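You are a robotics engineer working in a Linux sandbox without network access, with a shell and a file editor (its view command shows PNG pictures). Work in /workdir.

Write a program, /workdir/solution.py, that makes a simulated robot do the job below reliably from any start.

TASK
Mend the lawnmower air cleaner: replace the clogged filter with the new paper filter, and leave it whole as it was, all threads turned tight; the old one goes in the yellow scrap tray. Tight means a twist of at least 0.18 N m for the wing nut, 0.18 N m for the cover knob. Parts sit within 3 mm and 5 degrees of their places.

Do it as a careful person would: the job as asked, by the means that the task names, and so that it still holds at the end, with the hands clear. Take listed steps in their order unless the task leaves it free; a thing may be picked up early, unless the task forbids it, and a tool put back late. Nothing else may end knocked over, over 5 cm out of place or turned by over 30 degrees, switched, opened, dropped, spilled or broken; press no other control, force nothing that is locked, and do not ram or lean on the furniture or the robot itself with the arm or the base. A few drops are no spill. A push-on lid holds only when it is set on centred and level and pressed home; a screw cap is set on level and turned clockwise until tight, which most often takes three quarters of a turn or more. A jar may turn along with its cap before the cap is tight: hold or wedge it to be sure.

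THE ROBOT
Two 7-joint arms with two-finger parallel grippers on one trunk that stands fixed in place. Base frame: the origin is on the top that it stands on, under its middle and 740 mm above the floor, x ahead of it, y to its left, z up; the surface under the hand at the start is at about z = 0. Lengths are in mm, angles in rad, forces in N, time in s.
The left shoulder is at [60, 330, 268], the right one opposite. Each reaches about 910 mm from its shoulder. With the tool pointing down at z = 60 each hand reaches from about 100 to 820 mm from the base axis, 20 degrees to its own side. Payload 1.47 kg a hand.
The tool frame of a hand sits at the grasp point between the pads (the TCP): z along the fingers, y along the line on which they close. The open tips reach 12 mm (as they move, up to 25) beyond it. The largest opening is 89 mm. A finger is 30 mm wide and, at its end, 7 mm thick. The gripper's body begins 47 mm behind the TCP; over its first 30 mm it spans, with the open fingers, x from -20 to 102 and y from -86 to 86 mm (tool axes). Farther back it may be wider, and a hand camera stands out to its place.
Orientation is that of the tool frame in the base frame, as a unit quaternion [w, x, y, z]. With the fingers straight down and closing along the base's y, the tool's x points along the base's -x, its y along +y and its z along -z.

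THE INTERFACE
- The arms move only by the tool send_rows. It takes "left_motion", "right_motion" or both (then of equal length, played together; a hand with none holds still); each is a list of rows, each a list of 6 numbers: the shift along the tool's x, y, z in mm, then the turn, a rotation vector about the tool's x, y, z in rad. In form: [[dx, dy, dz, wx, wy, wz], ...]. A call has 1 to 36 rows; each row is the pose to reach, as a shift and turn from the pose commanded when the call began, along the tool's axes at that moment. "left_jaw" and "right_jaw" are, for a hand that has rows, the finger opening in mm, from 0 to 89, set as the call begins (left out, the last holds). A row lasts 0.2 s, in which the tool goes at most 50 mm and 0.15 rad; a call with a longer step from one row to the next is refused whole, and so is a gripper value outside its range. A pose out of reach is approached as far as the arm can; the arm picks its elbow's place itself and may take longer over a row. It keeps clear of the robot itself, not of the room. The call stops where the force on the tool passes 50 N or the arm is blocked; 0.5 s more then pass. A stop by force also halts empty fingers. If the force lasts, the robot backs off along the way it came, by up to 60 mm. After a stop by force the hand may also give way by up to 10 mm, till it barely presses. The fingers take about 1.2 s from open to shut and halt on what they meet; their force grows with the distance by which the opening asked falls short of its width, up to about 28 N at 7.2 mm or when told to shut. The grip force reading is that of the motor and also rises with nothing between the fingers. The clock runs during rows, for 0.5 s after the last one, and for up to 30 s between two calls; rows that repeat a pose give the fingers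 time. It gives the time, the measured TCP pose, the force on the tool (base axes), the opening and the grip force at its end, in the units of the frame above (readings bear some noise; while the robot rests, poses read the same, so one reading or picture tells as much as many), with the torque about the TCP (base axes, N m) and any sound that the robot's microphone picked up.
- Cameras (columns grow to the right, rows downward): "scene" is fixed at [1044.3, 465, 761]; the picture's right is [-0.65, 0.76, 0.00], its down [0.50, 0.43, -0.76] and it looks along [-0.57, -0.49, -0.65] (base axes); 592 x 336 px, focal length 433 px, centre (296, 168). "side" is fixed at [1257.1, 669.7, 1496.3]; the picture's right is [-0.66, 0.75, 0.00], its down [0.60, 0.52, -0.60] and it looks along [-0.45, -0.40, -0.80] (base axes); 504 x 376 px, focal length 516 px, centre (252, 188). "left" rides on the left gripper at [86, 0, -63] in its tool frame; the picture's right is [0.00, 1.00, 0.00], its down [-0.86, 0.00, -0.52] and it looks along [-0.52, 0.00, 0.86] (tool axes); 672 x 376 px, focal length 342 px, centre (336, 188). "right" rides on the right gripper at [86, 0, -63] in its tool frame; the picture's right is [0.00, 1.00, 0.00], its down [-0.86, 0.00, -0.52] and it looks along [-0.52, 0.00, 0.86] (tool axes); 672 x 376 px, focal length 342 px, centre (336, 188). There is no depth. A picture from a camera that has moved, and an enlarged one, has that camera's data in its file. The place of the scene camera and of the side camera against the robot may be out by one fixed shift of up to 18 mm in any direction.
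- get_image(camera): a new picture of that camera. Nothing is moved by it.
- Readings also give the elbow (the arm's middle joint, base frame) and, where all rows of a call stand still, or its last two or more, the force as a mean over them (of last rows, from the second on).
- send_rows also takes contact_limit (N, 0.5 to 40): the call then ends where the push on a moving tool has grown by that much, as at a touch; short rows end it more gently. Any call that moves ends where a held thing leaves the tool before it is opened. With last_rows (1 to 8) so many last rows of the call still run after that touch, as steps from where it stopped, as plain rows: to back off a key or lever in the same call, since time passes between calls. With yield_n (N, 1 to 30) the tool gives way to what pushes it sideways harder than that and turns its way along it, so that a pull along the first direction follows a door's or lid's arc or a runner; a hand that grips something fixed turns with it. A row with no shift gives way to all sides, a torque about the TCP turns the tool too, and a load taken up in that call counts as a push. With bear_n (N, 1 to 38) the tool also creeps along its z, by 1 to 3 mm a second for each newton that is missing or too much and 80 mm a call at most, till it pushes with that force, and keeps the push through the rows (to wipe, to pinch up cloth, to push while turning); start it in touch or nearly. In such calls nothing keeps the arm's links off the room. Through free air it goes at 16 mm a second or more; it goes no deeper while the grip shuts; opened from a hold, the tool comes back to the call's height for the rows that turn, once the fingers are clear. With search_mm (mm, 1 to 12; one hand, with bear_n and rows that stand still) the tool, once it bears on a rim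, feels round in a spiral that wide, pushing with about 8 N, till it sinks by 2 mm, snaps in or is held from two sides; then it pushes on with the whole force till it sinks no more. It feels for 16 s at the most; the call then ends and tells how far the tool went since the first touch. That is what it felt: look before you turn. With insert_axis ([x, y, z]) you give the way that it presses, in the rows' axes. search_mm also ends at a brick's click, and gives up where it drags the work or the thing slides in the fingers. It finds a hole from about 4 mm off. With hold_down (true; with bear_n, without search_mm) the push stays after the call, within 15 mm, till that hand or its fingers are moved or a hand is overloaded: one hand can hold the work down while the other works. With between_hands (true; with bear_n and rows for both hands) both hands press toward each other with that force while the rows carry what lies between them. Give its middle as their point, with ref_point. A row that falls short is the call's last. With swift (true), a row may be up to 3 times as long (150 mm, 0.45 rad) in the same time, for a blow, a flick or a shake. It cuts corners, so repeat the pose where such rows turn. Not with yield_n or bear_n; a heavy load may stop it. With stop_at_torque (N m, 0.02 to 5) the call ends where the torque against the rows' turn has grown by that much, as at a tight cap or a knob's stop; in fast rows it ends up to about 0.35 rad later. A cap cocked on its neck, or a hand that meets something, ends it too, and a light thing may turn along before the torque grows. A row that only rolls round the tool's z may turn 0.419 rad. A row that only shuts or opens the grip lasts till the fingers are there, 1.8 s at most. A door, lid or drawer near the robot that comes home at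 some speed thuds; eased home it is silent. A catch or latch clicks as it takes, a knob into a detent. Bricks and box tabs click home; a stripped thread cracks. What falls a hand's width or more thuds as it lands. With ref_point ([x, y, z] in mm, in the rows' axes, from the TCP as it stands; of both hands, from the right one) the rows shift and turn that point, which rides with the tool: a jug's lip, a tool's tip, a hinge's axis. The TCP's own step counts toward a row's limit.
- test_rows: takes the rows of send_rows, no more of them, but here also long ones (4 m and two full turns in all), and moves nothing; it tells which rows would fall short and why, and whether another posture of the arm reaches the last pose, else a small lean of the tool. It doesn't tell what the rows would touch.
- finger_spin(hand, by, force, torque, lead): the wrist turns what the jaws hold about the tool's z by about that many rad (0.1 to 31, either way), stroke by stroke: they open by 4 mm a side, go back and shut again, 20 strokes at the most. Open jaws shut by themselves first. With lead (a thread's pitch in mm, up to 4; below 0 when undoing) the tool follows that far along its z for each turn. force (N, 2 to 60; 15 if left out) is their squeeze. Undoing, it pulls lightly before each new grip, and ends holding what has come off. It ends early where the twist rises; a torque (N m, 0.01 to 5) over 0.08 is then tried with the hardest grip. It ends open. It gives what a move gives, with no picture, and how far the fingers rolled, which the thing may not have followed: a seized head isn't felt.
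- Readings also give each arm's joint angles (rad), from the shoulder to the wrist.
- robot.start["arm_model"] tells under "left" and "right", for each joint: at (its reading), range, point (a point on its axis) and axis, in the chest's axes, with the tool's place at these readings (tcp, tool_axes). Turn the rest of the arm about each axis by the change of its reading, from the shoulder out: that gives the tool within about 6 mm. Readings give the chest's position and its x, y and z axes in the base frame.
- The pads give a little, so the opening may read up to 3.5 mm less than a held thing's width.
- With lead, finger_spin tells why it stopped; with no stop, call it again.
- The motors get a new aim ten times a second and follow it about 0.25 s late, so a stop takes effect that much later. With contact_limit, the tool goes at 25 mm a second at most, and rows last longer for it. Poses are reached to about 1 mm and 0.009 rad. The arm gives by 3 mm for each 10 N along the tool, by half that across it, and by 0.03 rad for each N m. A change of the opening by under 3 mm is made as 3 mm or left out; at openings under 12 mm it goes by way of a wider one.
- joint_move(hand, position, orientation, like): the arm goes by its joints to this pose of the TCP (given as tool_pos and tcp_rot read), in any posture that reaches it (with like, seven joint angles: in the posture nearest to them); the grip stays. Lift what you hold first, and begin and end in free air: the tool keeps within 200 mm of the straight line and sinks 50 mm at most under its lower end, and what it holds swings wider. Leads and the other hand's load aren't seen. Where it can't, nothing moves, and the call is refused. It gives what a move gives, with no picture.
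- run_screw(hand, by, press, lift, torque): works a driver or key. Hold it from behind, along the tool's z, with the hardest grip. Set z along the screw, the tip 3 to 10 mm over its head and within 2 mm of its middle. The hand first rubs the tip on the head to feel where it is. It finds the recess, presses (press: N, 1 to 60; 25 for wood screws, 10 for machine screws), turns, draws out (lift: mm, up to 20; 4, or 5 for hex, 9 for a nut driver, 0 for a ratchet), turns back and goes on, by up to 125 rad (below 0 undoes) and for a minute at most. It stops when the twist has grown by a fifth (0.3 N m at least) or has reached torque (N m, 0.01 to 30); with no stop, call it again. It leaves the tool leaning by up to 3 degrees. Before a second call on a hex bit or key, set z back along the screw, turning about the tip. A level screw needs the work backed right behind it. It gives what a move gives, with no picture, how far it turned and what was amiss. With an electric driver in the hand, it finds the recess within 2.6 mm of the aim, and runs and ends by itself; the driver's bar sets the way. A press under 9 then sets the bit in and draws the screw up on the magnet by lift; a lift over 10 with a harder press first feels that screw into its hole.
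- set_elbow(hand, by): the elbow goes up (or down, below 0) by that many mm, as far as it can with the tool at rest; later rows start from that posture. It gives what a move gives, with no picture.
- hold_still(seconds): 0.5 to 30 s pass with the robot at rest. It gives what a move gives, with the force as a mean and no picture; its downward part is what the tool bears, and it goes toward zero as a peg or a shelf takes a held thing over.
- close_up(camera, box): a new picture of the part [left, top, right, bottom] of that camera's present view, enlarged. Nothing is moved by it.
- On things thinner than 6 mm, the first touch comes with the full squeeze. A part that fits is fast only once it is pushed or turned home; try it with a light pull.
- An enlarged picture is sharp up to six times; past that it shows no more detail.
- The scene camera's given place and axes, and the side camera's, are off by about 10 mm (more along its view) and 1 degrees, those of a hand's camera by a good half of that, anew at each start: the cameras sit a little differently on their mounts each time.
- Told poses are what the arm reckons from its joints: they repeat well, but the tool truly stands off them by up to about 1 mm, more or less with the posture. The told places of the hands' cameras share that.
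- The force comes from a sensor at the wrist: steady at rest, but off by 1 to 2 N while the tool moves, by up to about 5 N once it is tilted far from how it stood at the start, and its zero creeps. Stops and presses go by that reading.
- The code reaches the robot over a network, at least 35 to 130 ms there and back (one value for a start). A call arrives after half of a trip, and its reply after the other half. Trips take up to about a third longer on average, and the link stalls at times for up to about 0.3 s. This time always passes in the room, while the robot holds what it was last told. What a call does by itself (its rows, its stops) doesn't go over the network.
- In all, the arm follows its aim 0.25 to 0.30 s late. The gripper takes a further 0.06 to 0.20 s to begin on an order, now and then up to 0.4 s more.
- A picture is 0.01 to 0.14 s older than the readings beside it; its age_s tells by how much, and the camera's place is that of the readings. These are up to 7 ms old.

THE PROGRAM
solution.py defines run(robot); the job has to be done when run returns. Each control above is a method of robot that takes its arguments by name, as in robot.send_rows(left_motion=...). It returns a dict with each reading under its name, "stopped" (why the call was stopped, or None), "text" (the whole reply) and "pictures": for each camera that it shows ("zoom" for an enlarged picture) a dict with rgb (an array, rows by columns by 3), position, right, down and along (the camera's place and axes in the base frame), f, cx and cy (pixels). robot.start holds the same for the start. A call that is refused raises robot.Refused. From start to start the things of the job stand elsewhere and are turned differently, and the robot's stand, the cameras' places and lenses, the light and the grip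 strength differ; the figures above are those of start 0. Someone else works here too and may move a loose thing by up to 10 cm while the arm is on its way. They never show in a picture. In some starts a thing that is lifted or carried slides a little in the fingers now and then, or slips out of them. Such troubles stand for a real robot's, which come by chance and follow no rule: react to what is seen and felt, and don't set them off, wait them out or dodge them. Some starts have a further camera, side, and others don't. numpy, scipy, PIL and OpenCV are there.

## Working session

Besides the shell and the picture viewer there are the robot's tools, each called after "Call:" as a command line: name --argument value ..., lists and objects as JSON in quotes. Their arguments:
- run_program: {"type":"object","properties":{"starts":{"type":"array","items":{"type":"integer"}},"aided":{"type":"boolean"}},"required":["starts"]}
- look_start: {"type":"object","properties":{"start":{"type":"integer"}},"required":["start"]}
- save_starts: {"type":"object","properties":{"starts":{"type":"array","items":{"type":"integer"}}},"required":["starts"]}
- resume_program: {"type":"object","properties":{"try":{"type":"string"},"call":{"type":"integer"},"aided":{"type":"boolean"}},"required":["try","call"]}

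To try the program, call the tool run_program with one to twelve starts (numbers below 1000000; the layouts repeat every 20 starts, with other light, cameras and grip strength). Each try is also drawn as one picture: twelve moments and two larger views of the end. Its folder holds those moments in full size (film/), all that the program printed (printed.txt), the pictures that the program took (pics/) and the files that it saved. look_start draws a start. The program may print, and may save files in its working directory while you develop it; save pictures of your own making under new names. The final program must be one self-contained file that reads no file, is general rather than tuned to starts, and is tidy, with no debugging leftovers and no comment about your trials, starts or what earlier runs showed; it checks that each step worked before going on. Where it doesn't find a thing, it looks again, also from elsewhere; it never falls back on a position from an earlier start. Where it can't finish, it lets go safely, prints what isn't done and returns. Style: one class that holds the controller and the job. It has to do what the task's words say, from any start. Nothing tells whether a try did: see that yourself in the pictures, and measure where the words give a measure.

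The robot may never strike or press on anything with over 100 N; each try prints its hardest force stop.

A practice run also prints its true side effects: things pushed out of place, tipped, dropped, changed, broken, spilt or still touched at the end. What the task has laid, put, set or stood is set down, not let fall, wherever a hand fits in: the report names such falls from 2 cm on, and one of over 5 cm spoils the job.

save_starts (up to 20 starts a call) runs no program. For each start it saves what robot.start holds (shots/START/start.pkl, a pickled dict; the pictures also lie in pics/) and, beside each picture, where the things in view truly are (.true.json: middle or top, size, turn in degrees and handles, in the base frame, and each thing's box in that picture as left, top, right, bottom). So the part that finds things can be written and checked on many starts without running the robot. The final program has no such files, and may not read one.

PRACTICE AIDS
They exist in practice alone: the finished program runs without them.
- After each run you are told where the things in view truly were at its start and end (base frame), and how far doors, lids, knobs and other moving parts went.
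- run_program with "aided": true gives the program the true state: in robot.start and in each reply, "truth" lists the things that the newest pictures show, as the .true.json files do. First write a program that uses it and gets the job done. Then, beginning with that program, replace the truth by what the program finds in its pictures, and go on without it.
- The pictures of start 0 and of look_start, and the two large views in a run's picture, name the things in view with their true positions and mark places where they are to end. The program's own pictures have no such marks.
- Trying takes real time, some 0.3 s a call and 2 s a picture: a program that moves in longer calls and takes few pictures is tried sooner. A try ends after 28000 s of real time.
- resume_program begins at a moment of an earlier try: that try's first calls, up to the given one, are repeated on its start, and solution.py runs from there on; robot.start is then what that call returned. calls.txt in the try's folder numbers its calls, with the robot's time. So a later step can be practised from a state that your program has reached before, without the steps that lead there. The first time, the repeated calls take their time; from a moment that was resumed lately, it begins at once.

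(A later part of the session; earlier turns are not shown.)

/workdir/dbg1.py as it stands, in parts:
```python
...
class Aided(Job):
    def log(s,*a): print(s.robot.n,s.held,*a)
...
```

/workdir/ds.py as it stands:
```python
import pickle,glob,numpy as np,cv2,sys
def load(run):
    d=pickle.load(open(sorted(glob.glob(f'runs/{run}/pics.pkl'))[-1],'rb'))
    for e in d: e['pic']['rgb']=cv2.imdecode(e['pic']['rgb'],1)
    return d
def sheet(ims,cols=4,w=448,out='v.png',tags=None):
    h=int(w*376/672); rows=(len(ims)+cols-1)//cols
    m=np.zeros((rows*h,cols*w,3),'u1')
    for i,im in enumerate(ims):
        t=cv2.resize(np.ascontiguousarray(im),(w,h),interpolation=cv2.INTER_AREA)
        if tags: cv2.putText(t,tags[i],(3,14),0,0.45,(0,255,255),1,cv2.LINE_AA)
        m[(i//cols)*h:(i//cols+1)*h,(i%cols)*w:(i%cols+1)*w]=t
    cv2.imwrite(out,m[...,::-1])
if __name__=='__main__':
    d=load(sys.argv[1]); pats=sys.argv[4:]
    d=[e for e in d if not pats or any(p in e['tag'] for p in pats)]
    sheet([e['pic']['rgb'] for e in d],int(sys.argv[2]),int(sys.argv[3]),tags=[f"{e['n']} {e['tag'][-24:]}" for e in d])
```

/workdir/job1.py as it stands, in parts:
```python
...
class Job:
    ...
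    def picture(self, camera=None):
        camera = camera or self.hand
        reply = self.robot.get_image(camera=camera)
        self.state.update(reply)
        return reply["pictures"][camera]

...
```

View /workdir/v1.png

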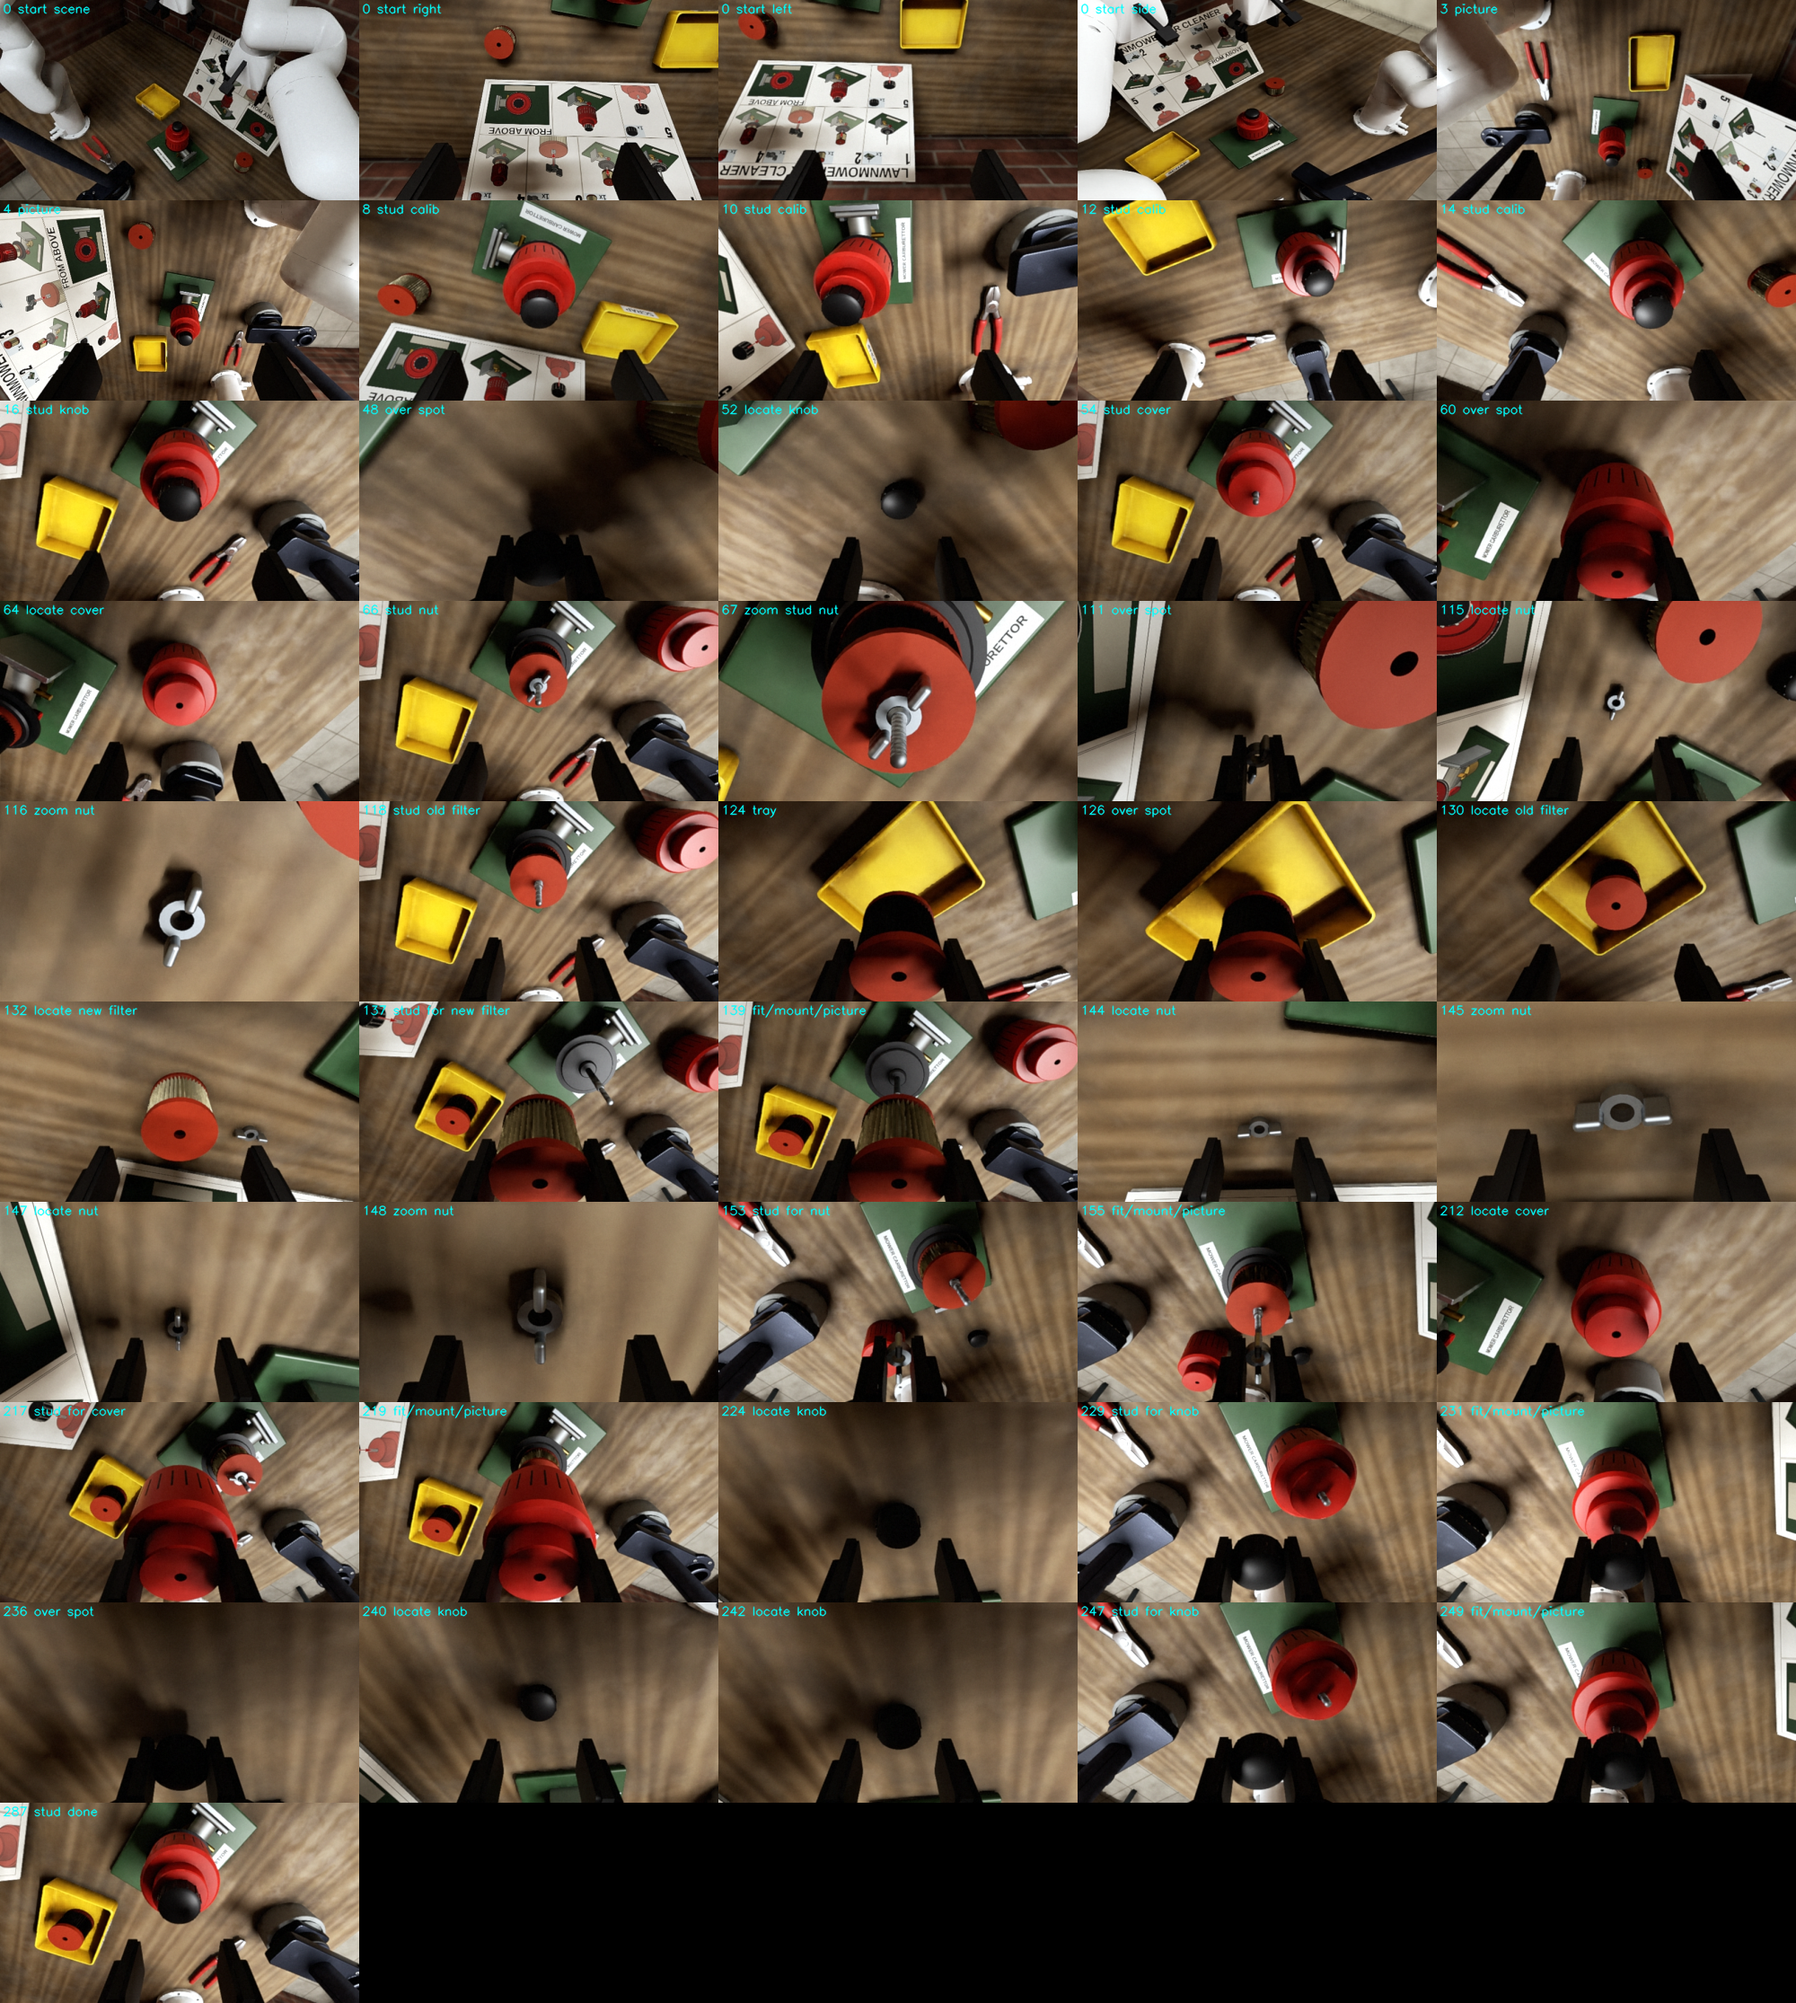

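```bash
cd /workdir && ls runs/018_start13 runs/019_start50 runs/018_start13/pics | head -60; cat runs/019_start50/printed.txt | tail -20; ls runs/017_start9/pics | head; cat x2.py | head -80
```

```text
runs/018_start13:
calls.txt
film
film.png
pics
printed.txt
solution.py
trace.txt

runs/018_start13/pics:
000_left.json
000_left.png
000_right.json
000_right.png
000_scene.json
000_scene.png
000_side.json
000_side.png
005_left.json
005_left.png
016_left.json
016_left.png
017_scene.json
017_scene.png

runs/019_start50:
calls.txt
film
film.png
pics
printed.txt
solution.py
trace.txt
light 55.2 15.4
picked 9.2
   SLID new filter [ 0.  1. 27.  0.] [-40.  43. 128.   0.] w 53.6 call 11 18.1 travel
the new filter slipped out after 8.900000000000002 310.0926618279477
   LANDED new filter [407.0, -245.0, 26.0] tilt 0 [0.0, 52.0] seen True hand [ 349. -254.  183.] stud [182. -15.]
light 56.0 16.6
picked 29.4
   SLID new filter [ 0.  0. 27.  0.] [-88. -68. 123.  85.] w 52.0 call 57 82.0 travel
the new filter slipped out after 52.6 1782.527283399065
   MOVED new filter [ 358. -451.   28.] -> [ 304. -502.   28.] 90 call 59 find
   LANDED new filter [304.0, -502.0, 28.0] tilt 90 [-10.0, 66.0] seen True hand [ 407. -245.  183.] stud [182. -15.]
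FAIL 63 RuntimeError('tipped')
000_left.json
000_left.png
000_right.json
000_right.png
000_scene.json
000_scene.png
000_side.json
000_side.png
005_left.json
005_left.png
class X(Aided):
    def shut(s,name,foot):
        w=s.jaws(53); print('light',w,s.state[s.hand+'_finger_force'])
        p,R=s.pose(s.hand); s.offset=R.T@(foot-p)*(1,0,1); s.held=name; s.grip_tilt=0
    def run(s):
        s.stud=s.t('carb')[0][:2]; s.tray=at(s.t('tray')[0],0); s.leaflet=np.array([2000.,0,-PI/2]); s.pl=[]
        name='new filter'; s.places[name]=at(s.t(name)[0],0); home=s.places[name].copy()
        s.hand=s.main='right' if s.radius('right',home)>200 and s.t('tray')[0][0]<800 else 'left'
        s.stow(HANDS[s.hand=='left']) if s.hand=='left' and home[1]<0 else None
        t_end=None
        for k in range(6):
            s.pick(name); t0=s.state['time']; print('picked',t0); dist=0
            p,R=s.aim[s.hand]; t_end=t_end or t0+90
            try:
                while s.state['time']<t_end:
                    for d in ((0,0,70),(30,0,70),(-30,0,70),(0,0,70),(0,0,10)):
                        q=s.aim[s.hand][0]; dist+=np.linalg.norm(p+d-q); s.travel([p+d])
                s.travel([p]); s.slide(p-40*UP,3); s.release(); s.travel([p+60*UP]); return
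            except Trouble as e:
                print(e,'after',s.state['time']-t0,dist); s.held=None; s.travel([p+100*UP],jaw=89); s.find(name)
def run(robot):
    spy=Spy(robot); job=X(spy); spy.job=job
    try: job.run(); print('DONE')
    except Exception as e: print('FAIL',spy.n,repr(e)[:200])
```

```bash
cd /workdir && python3 - <<'E'
import ds,glob,numpy as np
ims=[];tags=[]
for r in sorted(glob.glob('runs/017*')):
    d=ds.load(r[5:])
    for e in d:
        if e['tag']=='picture' and e['n']<6:
            ims.append(e['pic']['rgb']); tags.append(r[9:])
ds.sheet(ims,4,480,tags=tags)
E
```

```text
(no output)
```

View /workdir/v.png

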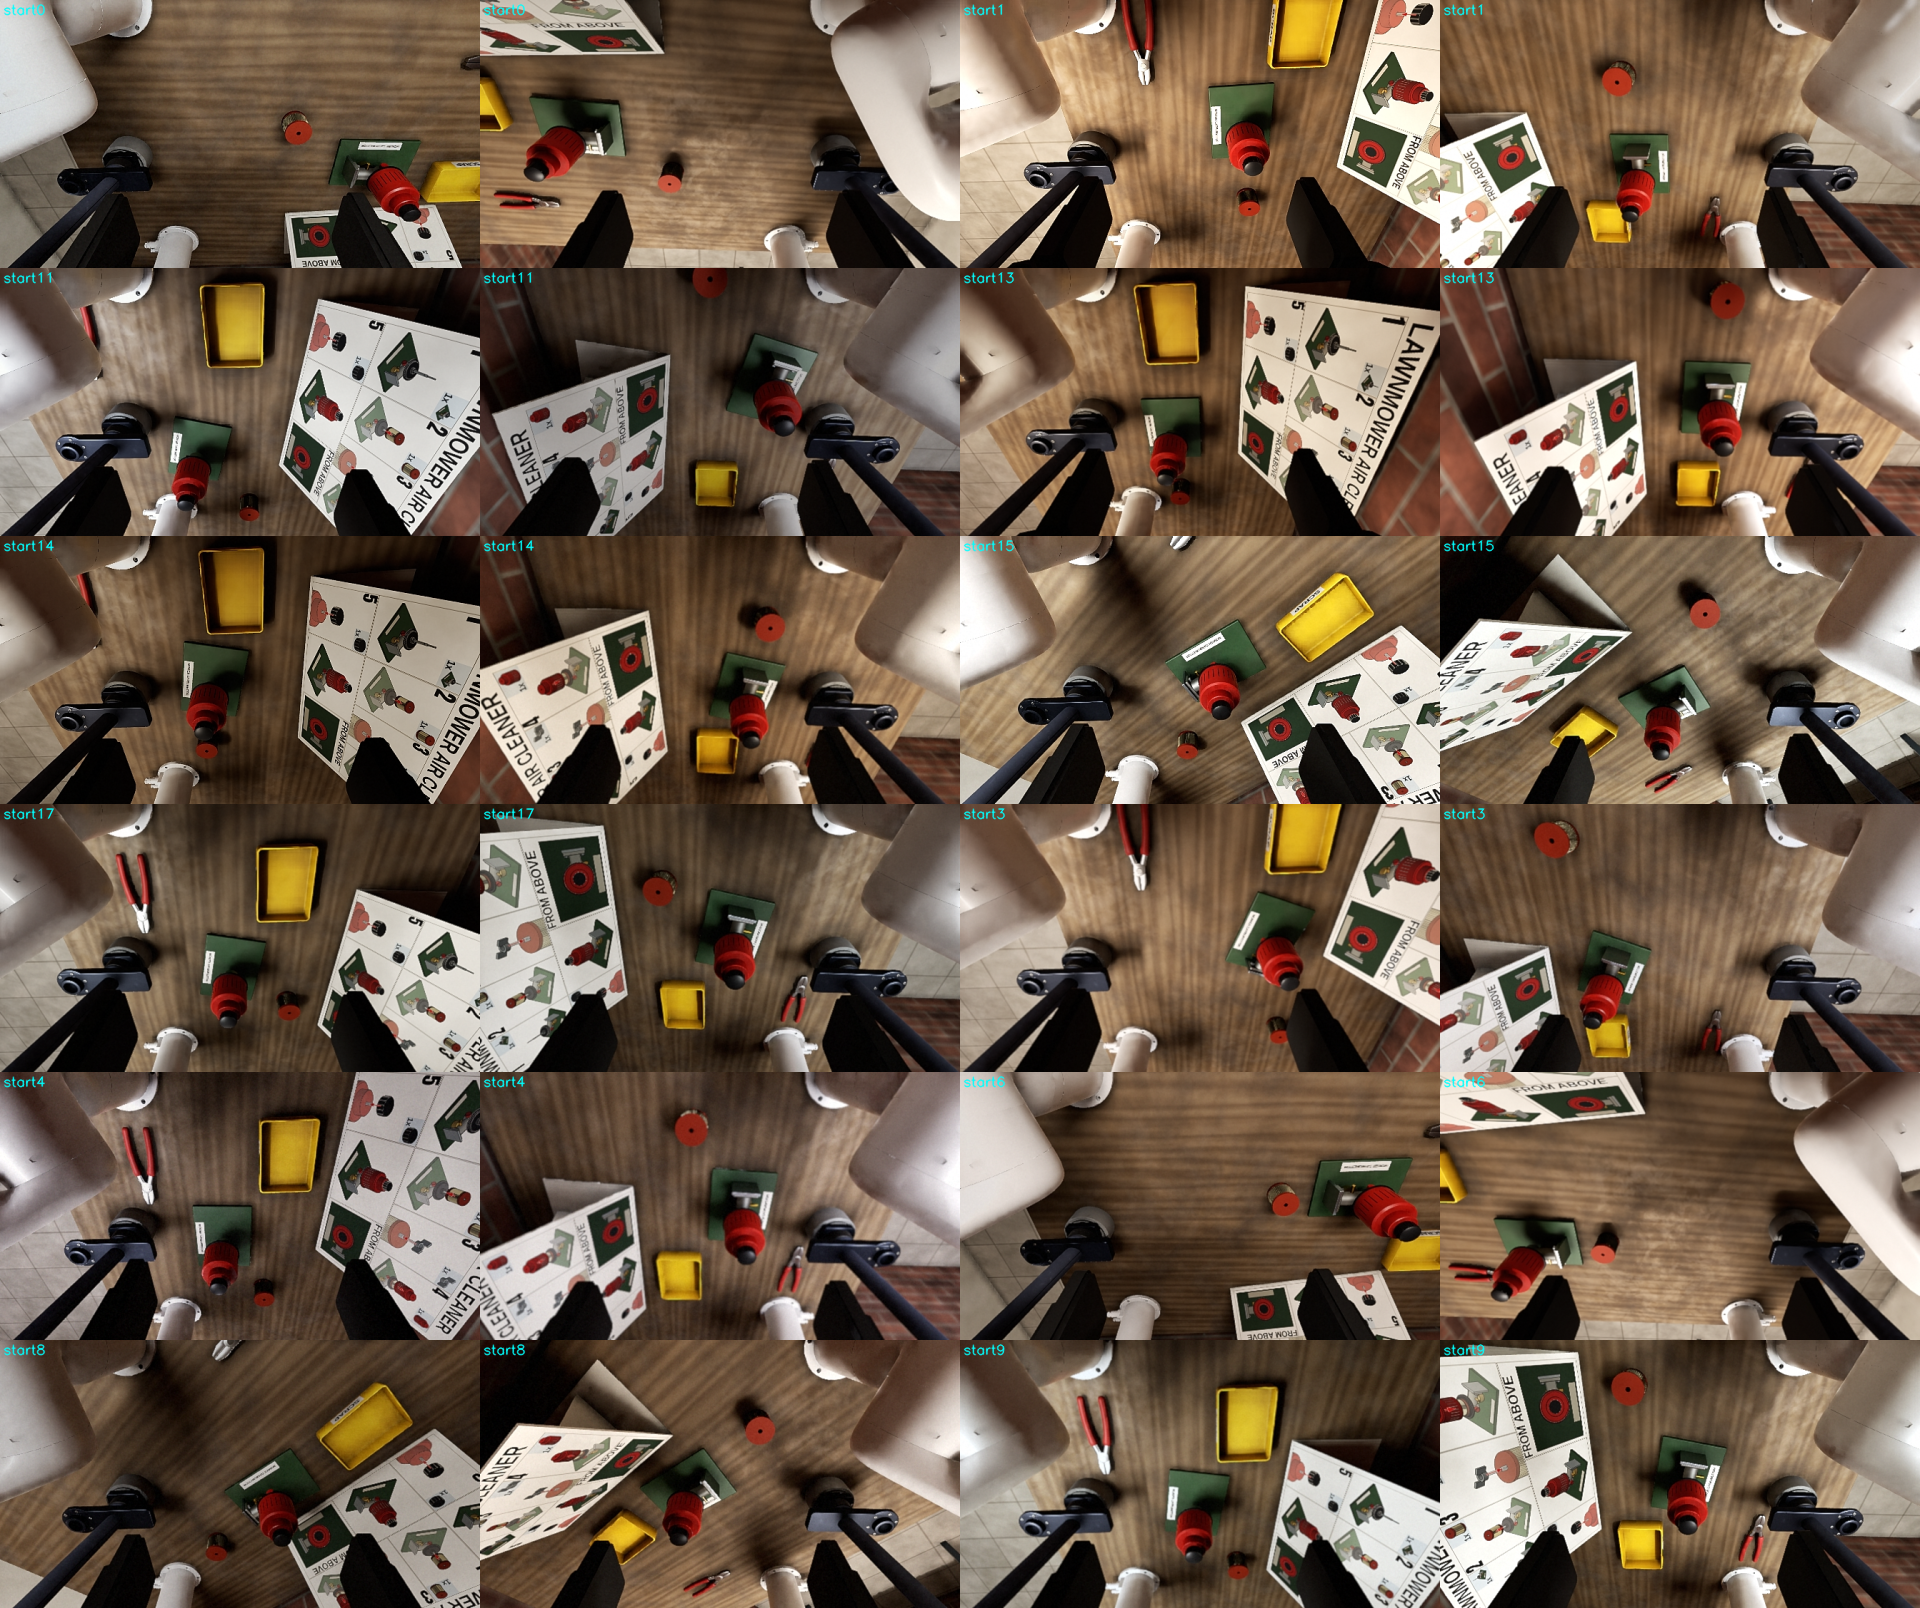

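```bash
cd /workdir
cat > t_col.py <<'E'
import ds,glob,numpy as np,cv2,sys
def maps(rgb):
    L=np.log(cv2.GaussianBlur(rgb.astype('f4'),(0,0),1.0)+4)
    a,b=L[...,0]-L[...,1],L[...,1]-L[...,2]
    lum=L.mean(2)
    woody=(a>0.1)&(b>0.1)&(abs(a-b)<0.35)&(lum>3)
    return a,b,lum,woody
if __name__=='__main__':
  for r in sorted(glob.glob('runs/017*')):
    d=ds.load(r[5:])
    out=[]
    for e in d:
        if (e['tag']=='picture' and e['n']<6) or e['tag']=='locate knob':
            a,b,l,w=maps(e['pic']['rgb'])
            white=(l>np.percentile(l,97))
            out.append(f"{e['tag'][:3]} w{w.mean():.2f} a{np.median(a[w]):.2f} b{np.median(b[w]):.2f} l{np.median(l[w]):.1f} |wh {np.median(a[white]):.2f} {np.median(b[white]):.2f} {np.median(l[white]):.1f}")
    print(r[9:],' ; '.join(out[:3]))
  ims=[];tags=[]
  for r in sorted(glob.glob('runs/01[67]*')):
    for e in ds.load(r[5:]):
        if e['tag'] in('locate knob','locate nut','stud nut'):
            c=e['pic']; k={'locate knob':'knob'}.get(e['tag'],'nut')
            if k not in e['truth']: continue
            D=np.array(e['truth'][k]['centre'])-c['position']; z=D@c['along']
            u,v=c['cx']+c['f']*(D@c['right'])/z,c['cy']+c['f']*(D@c['down'])/z
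            h=c['f']*40/z
            M=np.array([[64/h,0,64-u*64/h],[0,64/h,64-v*64/h]])
            a,b,l,w=maps(c['rgb'])
            s=(a+b)/np.median((a+b)[w])
            g=np.clip(s*160,0,255).astype('u1')
            ims.append(np.hstack([cv2.warpAffine((255*(c['rgb']/255.)**0.6).astype('u1'),M,(128,128)),cv2.warpAffine(np.dstack([g]*3),M,(128,128))]))
  n=len(ims); cols=7
  ims+=[0*ims[0]]*(-n%cols)
  cv2.imwrite('v.png',np.vstack([np.hstack(ims[i:i+cols]) for i in range(0,n,cols)])[...,::-1])
E
python3 t_col.py
```

```text
start0 pic w0.62 a0.24 b0.31 l4.4 |wh -0.02 -0.00 5.4 ; pic w0.60 a0.25 b0.31 l4.4 |wh 0.04 0.04 5.5 ; loc w0.77 a0.26 b0.33 l4.5 |wh 0.07 0.10 5.3
start1 pic w0.61 a0.30 b0.37 l4.6 |wh 0.00 0.06 5.5 ; pic w0.67 a0.29 b0.36 l4.5 |wh 0.00 0.00 5.6
start11 pic w0.40 a0.20 b0.19 l4.4 |wh 0.00 0.01 5.4 ; pic w0.48 a0.24 b0.21 l4.0 |wh 0.01 0.01 5.2 ; loc w0.60 a0.18 b0.20 l4.5 |wh 0.01 0.02 5.3
start13 pic w0.55 a0.31 b0.36 l4.4 |wh 0.06 0.10 5.4 ; pic w0.63 a0.31 b0.30 l4.4 |wh 0.00 0.03 5.5 ; loc w0.76 a0.33 b0.42 l4.3 |wh 0.07 0.11 5.4
start14 pic w0.50 a0.29 b0.36 l4.1 |wh 0.05 0.08 5.2 ; pic w0.62 a0.31 b0.36 l4.2 |wh 0.05 0.07 5.4 ; loc w0.83 a0.30 b0.40 l4.1 |wh 0.23 0.29 4.6
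start15 pic w0.56 a0.21 b0.29 l4.5 |wh 0.01 0.01 5.5 ; pic w0.53 a0.18 b0.25 l4.6 |wh -0.00 0.01 5.5 ; loc w0.81 a0.19 b0.29 l4.6 |wh 0.14 0.24 5.1
start17 pic w0.51 a0.24 b0.30 l4.1 |wh 0.02 0.03 5.4 ; pic w0.51 a0.22 b0.28 l4.1 |wh 0.01 0.02 5.4 ; loc w0.65 a0.20 b0.27 l4.4 |wh 0.05 0.08 5.1
start3 pic w0.57 a0.27 b0.31 l4.4 |wh 0.04 0.05 5.5 ; pic w0.66 a0.25 b0.27 l4.4 |wh 0.02 0.01 5.4
start4 pic w0.39 a0.26 b0.22 l4.1 |wh 0.02 0.01 5.3 ; pic w0.52 a0.26 b0.23 l4.2 |wh 0.02 0.00 5.4 ; loc w0.76 a0.25 b0.23 l4.2 |wh -0.11 0.08 4.7
start6 pic w0.67 a0.28 b0.34 l4.4 |wh 0.03 0.02 5.4 ; pic w0.62 a0.25 b0.30 l4.5 |wh 0.04 0.03 5.5 ; loc w0.84 a0.26 b0.32 l4.7 |wh 0.21 0.28 4.9
start8 pic w0.55 a0.28 b0.34 l4.0 |wh 0.03 0.01 5.2 ; pic w0.58 a0.27 b0.30 l4.4 |wh 0.04 0.05 5.5 ; loc w0.65 a0.30 b0.36 l3.8 |wh 0.04 0.05 5.1
start9 pic w0.53 a0.23 b0.30 l4.2 |wh -0.01 0.01 5.5 ; pic w0.49 a0.22 b0.29 l4.4 |wh 0.00 0.02 5.5 ; loc w0.79 a0.20 b0.27 l4.5 |wh 0.11 0.18 5.2
```

View /workdir/v.png

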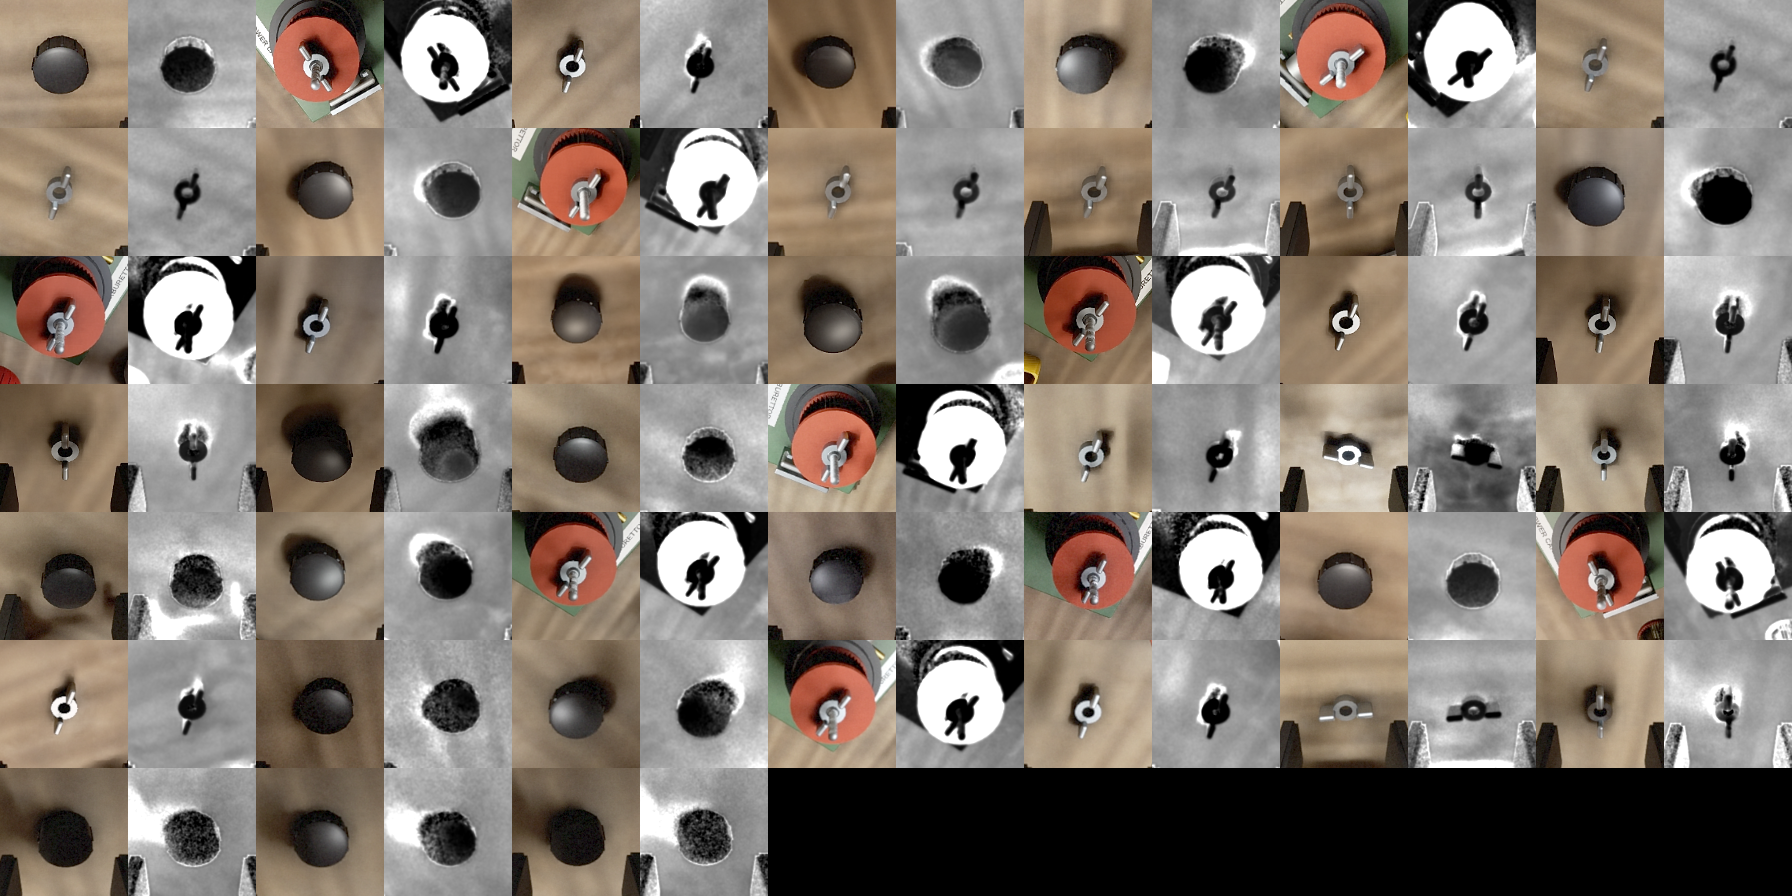

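```bash
cd /workdir && cat > see.py <<'E'
import numpy as np
import cv2
from scipy.optimize import least_squares, minimize
from scipy.spatial.transform import Rotation

PI = np.pi
UP = np.array([0.0, 0.0, 1.0])
HANDS = ("left", "right")


def turn(axis, angle):
    return Rotation.from_euler(axis, angle).as_matrix()


def at(xy, z):
    return np.array([xy[0], xy[1], z], float)


def lathe(*rings):
    """Points on a solid of revolution, from (radius, height) pairs."""
    a = np.linspace(0, 2 * PI, 32, endpoint=False)
    return np.concatenate([np.column_stack([r * np.cos(a), r * np.sin(a), 0 * a + z]) for r, z in rings])


def block(xs, ys, zs):
    return np.array([(x, y, z) for x in xs for y in ys for z in zs], float)


FACE = np.concatenate([block(np.linspace(-210, 210, 9), [-96 + 141 * s], [265 * s]) for s in np.linspace(0, 1, 7)])
FILTER = [(1, lathe((28, 0), (28, 4))), (0, lathe((26.5, 4), (26.5, 48))), (1, lathe((28, 48), (28, 52)))]
COVER = [(1, lathe((38.5, 0), (38.5, 61), (35.5, 64))), (1, lathe((23.8, 64), (23.8, 80.5), (22.5, 82)))]
KNOB = [(1, lathe((16.5, 0), (16.5, 14), (10, 17.5), (3, 19)))]
NUT = [(1, lathe((8, 0), (8, 7))), (0, lathe((4, 7.2)))] + [(1, block((-2, 2), (6 * s, 17 * s), (3, 13.5))) for s in (-1, 1)]
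SHAPES = {
    "knob": ("black", KNOB), "cover": ("red", COVER), "nut": ("grey", NUT),
    "old filter": ("red", FILTER), "new filter": ("red", FILTER),
    "plate": ("green", [(1, block((-95, 95), (-70, 70), (0, 10)))]),
    "tray": ("yellow", [(1, np.vstack([block((-70, 70), (-50, 50), [0]), block((-75, 75), (-55, 55), [35])]))]),
    "leaflet": ("white", [(1, FACE)]),
}


class See:
    def __init__(self):
        self.mount = {h: np.zeros(6) for h in HANDS}

    def pose(self, hand):
        w, x, y, z = self.state[hand + "_tcp_rot"]
        return np.array(self.state[hand + "_tool_pos"], float), Rotation.from_quat([x, y, z, w]).as_matrix()

    def view(self, picture, hand):
        rgb = cv2.GaussianBlur(picture["rgb"].astype(np.float32), (0, 0), 0.9)
        r, g, b = np.log(rgb + 4).transpose(2, 0, 1)
        rg, gb, light = r - g, g - b, (r + g + b) / 3
        brown = (rg > 0.1) & (gb > 0.1) & (abs(rg - gb) < 0.35) & (light > 3)
        tint = np.median((r - b)[brown]) if brown.any() else 0.55
        level = np.median(light[brown]) if brown.any() else 4.3
        warm = (r - b) / tint
        maps = dict(red=(rg - gb - 0.45) / 0.25, yellow=(gb - rg - 0.6) / 0.25, green=(0.05 - rg) / 0.12,
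                    grey=(0.62 - warm) / 0.3, black=(-1.9 - np.log(np.maximum(warm * np.exp(light - level), 0.02))) / 0.8,
                    white=np.minimum((0.6 - abs(warm)) / 0.2, (light - level - 0.1) / 0.25))
        maps["wood"] = -np.maximum.reduce([maps["grey"], maps["yellow"], maps["red"] + 0.6, maps["green"]])
        view = dict(hand=hand, position=np.array(picture["position"], float), f=picture["f"], centre=np.array([picture["cx"], picture["cy"]]) - 0.5,
                    axes=np.array([picture[k] for k in ("right", "down", "along")], float),
                    maps={k: np.clip(m, -1, 1).astype(np.float32) for k, m in maps.items()})
        p, R = self.pose(hand)
        gap = self.state[hand + "_gripper_width"] / 2
        tip = 28 - 13 * (gap / 44.5) ** 3
        view["own"] = [p + np.vstack([block((-13, 13), (s * (gap - 2), s * (gap + 11)), [tip]),
                                      block((-20, 20), (s * (gap - 2), s * (gap + 30)), [-35])]) @ R.T for s in (-1, 1)]
        view["rgb"] = picture["rgb"]
        return view

    def project(self, view, points, mount=None):
        mount = self.mount[view["hand"]] if mount is None else mount
        q = (points - view["position"]) @ view["axes"].T - mount[:3]
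        q = q @ cv2.Rodrigues(mount[3:])[0]
        return view["centre"] + view["f"] * q[..., :2] / np.maximum(q[..., 2:], 1), q[..., 2]

    def paint(self, canvas, uv, value):
        if len(uv) > 2:
            cv2.fillConvexPoly(canvas, cv2.convexHull(np.round(np.clip(uv, -8000, 8000) * 16).astype(np.int32)), value, shift=4)

    def evidence(self, view, colour, hidden=()):
        seen = np.ones(view["maps"][colour].shape, np.uint8)
        for points in [*view["own"], *hidden]:
            uv, depth = self.project(view, points)
            self.paint(seen, uv[depth > 20], 0)
        return view["maps"][colour] * seen

    def placed(self, name, pose, floor=0.0):
        """The pieces of a thing at pose (x, y, heading, tip), resting on a floor."""
        R = turn("z", pose[2]) @ turn("y", pose[3])
        pieces = [(value, points @ R.T) for value, points in SHAPES[name][1]]
        top = max(points[:, 2].max() for _, points in SHAPES[name][1])
        foot = at(pose[:2] - R[:2, 2] * top / 2, floor - min(points[:, 2].min() for _, points in pieces))
        return [(value, points + foot) for value, points in pieces]

    def likeness(self, view, evidence, pieces):
        shown = []
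        for value, points in pieces:
            uv, depth = self.project(view, points)
            shown.append((np.linalg.norm(points.mean(axis=0) - view["position"]), value, uv[depth > 20]))
        corners = np.concatenate([uv for _, _, uv in shown])
        if len(corners) < 3:
            return 0.0
        size = np.array(evidence.shape[::-1])
        low, high = np.maximum(corners.min(axis=0), -size / 2), np.minimum(corners.max(axis=0), 1.5 * size)
        if (np.minimum(high, size) <= np.maximum(low, 0)).any():
            return 0.0
        zoom = 72 / (high - low).max()
        origin = (low + high) / 2 - 47.5 / zoom
        mask = np.zeros((192, 192), np.uint8)
        for _, value, uv in sorted(shown, key=lambda piece: -piece[0]):
            self.paint(mask, (uv - origin) * 2 * zoom + 0.5, 255 * value)
        mask = cv2.resize(mask, (96, 96), interpolation=cv2.INTER_AREA) / np.float32(255)
        blur = cv2.GaussianBlur(mask, (0, 0), 3.5)
        patch = cv2.warpAffine(evidence, np.array([[zoom, 0, -zoom * origin[0]], [0, zoom, -zoom * origin[1]]]), (96, 96))
        inner, outer = mask * (1.04 - blur), (1 - mask) * blur
        return float((inner * patch).sum() / (inner.sum() + 1) - (outer * patch).sum() / (outer.sum() + 1)) / 2

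    def from_above(self, view, evidence, z, grid):
        uv, depth = self.project(view, np.concatenate([grid, 0 * grid[..., :1] + z], axis=-1))
        uv[depth < 20] = -9
        return cv2.remap(evidence, uv.astype(np.float32), None, cv2.INTER_LINEAR)

    def fit(self, views, name, seeds, free, floor=0.0, hidden=(), tries=1):
        maps = [self.evidence(view, SHAPES[name][0], hidden) for view in views]

        def cost(pose):
            pieces = self.placed(name, pose, floor)
            return -sum(self.likeness(view, evidence, pieces) for view, evidence in zip(views, maps))
        size = np.ptp(np.concatenate([points for _, points in SHAPES[name][1]]), axis=0).max()
        steps = np.diag([size / 12, size / 12, 0.15, 0.15])[:free]
        results = []
        for seed in sorted(np.array(seeds, float), key=cost)[:tries]:
            best = minimize(lambda x: cost(seed + x @ steps), np.zeros(free), method="Nelder-Mead",
                            options=dict(initial_simplex=np.vstack([np.zeros(free), np.eye(free)]), xatol=0.015, fatol=1, maxfev=200))
            results.append((-best.fun, seed + best.x @ steps))
        return max(results, key=lambda result: result[0])

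    def peaks(self, views, name, z, hidden=(), count=6):
        size = np.ptp(np.concatenate([points for _, points in SHAPES[name][1]]), axis=0).max()
        cell = max(2.5, size / 16)
        grid = np.stack(np.meshgrid(np.arange(-200, 1050, cell), np.arange(-850, 850, cell), indexing="ij"), axis=-1)
        found = sum(np.maximum(0, self.from_above(view, self.evidence(view, SHAPES[name][0], hidden), z, grid)) for view in views)
        spread = size / 4 / cell
        blobs = cv2.GaussianBlur(found, (0, 0), spread) - cv2.GaussianBlur(found, (0, 0), 2.5 * spread)
        i, j = np.nonzero((blobs == cv2.dilate(blobs, np.ones((9, 9)))) & (blobs > 0.02))
        order = np.argsort(-blobs[i, j])[:count]
        return grid[i[order], j[order]]
E
cat > t_sur.py <<'E'
from see import *
import ds,glob,time,pickle,sys
def mk(s,e,hand=None):
    s.state=e['state']
    if hand is None:
        hand=min(HANDS,key=lambda h:np.linalg.norm(np.array(e['pic']['position'])-e['state'][h+'_tool_pos']))
    return s.view(e['pic'],hand)
def tr(t): return np.array(t.get('centre',t.get('top')),float)[:2]
def draw(s,v,things):
    im=v['rgb'].copy()
    for P in v['own']+things:
        uv,d=s.project(v,P); uv=uv[d>20]
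        if len(uv)>2: cv2.polylines(im,[cv2.convexHull(np.round(np.clip(uv,-5000,5000)*16).astype('i4'))],True,(0,255,255),1,cv2.LINE_AA,4)
    return im
if __name__=='__main__':
  ims=[]
  for r in sorted(glob.glob('runs/017*')):
    d=ds.load(r[5:]); s=See(); T={}
    for e in d[:12]:
        for k,t in e['truth'].items(): T.setdefault(k,t)
    views=[mk(s,e) for e in d if e['tag'] in('start left','start right') or (e['tag']=='picture' and e['n']<5)]
    t0=time.time(); out=[]; hidden=[]
    for name,z,key,n in (('leaflet',130,'leaflet',12),('plate',10,'carb',6),('tray',20,'tray',6),('new filter',50,'new filter',1)):
        pk=s.peaks(views,name,z,hidden)
        size={'leaflet':90,'plate':25}.get(name,0)
        offs=[(0,0)]+([(size,0),(-size,0),(0,size),(0,-size)] if size else [])
        seeds=[(*(p+o),a,0) for p in pk for o in offs for a in np.arange(n)*PI/6]
        sc,pose=s.fit(views,name,seeds,3 if n>1 else 2,hidden=hidden,tries=3)
        hidden+=[P for _,P in s.placed(name,pose)]
        if name=='plate': hidden.append(lathe((45,10),(45,140),(22,178))+at(pose,0))
        t=T.get(key)
        per=2*PI if name=='leaflet' else PI
        out.append(f"{name} {sc:.2f} {np.round(pose[:2]-tr(t)) if t else pose.round()} {np.degrees((pose[2]-np.radians(t['yaw'])+per/2)%per-per/2) if t and n>1 else 0:.0f}")
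    print(r[9:],round(time.time()-t0,1),' | '.join(out))
    ims+=[draw(s,v,hidden) for v in views]
  ds.sheet(ims[:24],4,480)
E
python3 t_sur.py
```

```text
start0 1.0 leaflet 0.81 [-2.  6.] 1 | plate 1.69 [ 3. -3.] -0 | tray 1.24 [4. 5.] 1 | new filter 0.99 [-2. -4.] 0
start1 0.8 leaflet 1.07 [694. 132.   5.   0.] 0 | plate 1.73 [-0.  1.] -0 | tray 1.96 [ -4. -10.] -0 | new filter 0.91 [-3. 11.] 0
start11 0.8 leaflet 1.43 [ 3. -6.] 1 | plate 0.86 [2. 3.] 1 | tray 1.12 [12. -1.] -1 | new filter 0.61 [ 6. -1.] 0
start13 0.8 leaflet 1.69 [-1. -2.] 1 | plate 1.13 [-1.  0.] -2 | tray 1.11 [ 2. -1.] -2 | new filter 0.29 [6. 7.] 0
start14 0.8 leaflet 1.66 [ 4. -1.] 0 | plate 0.45 [33.  7.] 45 | tray 1.28 [10.  1.] -1 | new filter 0.66 [ 4. -0.] 0
start15 0.9 leaflet 1.33 [-5.  5.] 2 | plate 1.58 [-1.  8.] -1 | tray 2.13 [-2.  7.] -0 | new filter 0.52 [ 1. 14.] 0
start17 1.0 leaflet 0.55 [-66.  -5.] -176 | plate 1.54 [-4. -2.] -0 | tray 2.02 [-1.  0.] 0 | new filter 1.42 [-4.  0.] 0
start3 0.9 leaflet 0.78 [682. 174.   5.   0.] 0 | plate 1.57 [-5.  0.] -0 | tray 1.50 [-2. -4.] -2 | new filter 0.88 [ 2. 13.] 0
start4 0.9 leaflet 1.24 [ 3. -2.] 0 | plate 1.26 [ 4. -0.] 1 | tray 1.88 [4. 2.] 0 | new filter 1.12 [5. 4.] 0
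start6 0.9 leaflet 0.78 [0. 0.] -0 | plate 1.82 [6. 1.] -0 | tray 1.00 [-1.  0.] 2 | new filter 1.16 [ 4. -0.] 0
start8 0.9 leaflet 1.26 [0. 1.] 2 | plate 1.51 [5. 0.] 1 | tray 2.29 [1. 1.] 1 | new filter 0.76 [5. 5.] 0
start9 1.0 leaflet 1.43 [ 1. -1.] 2 | plate 1.27 [2. 7.] 0 | tray 1.64 [ 1. -2.] -2 | new filter 1.16 [4. 0.] 0
```

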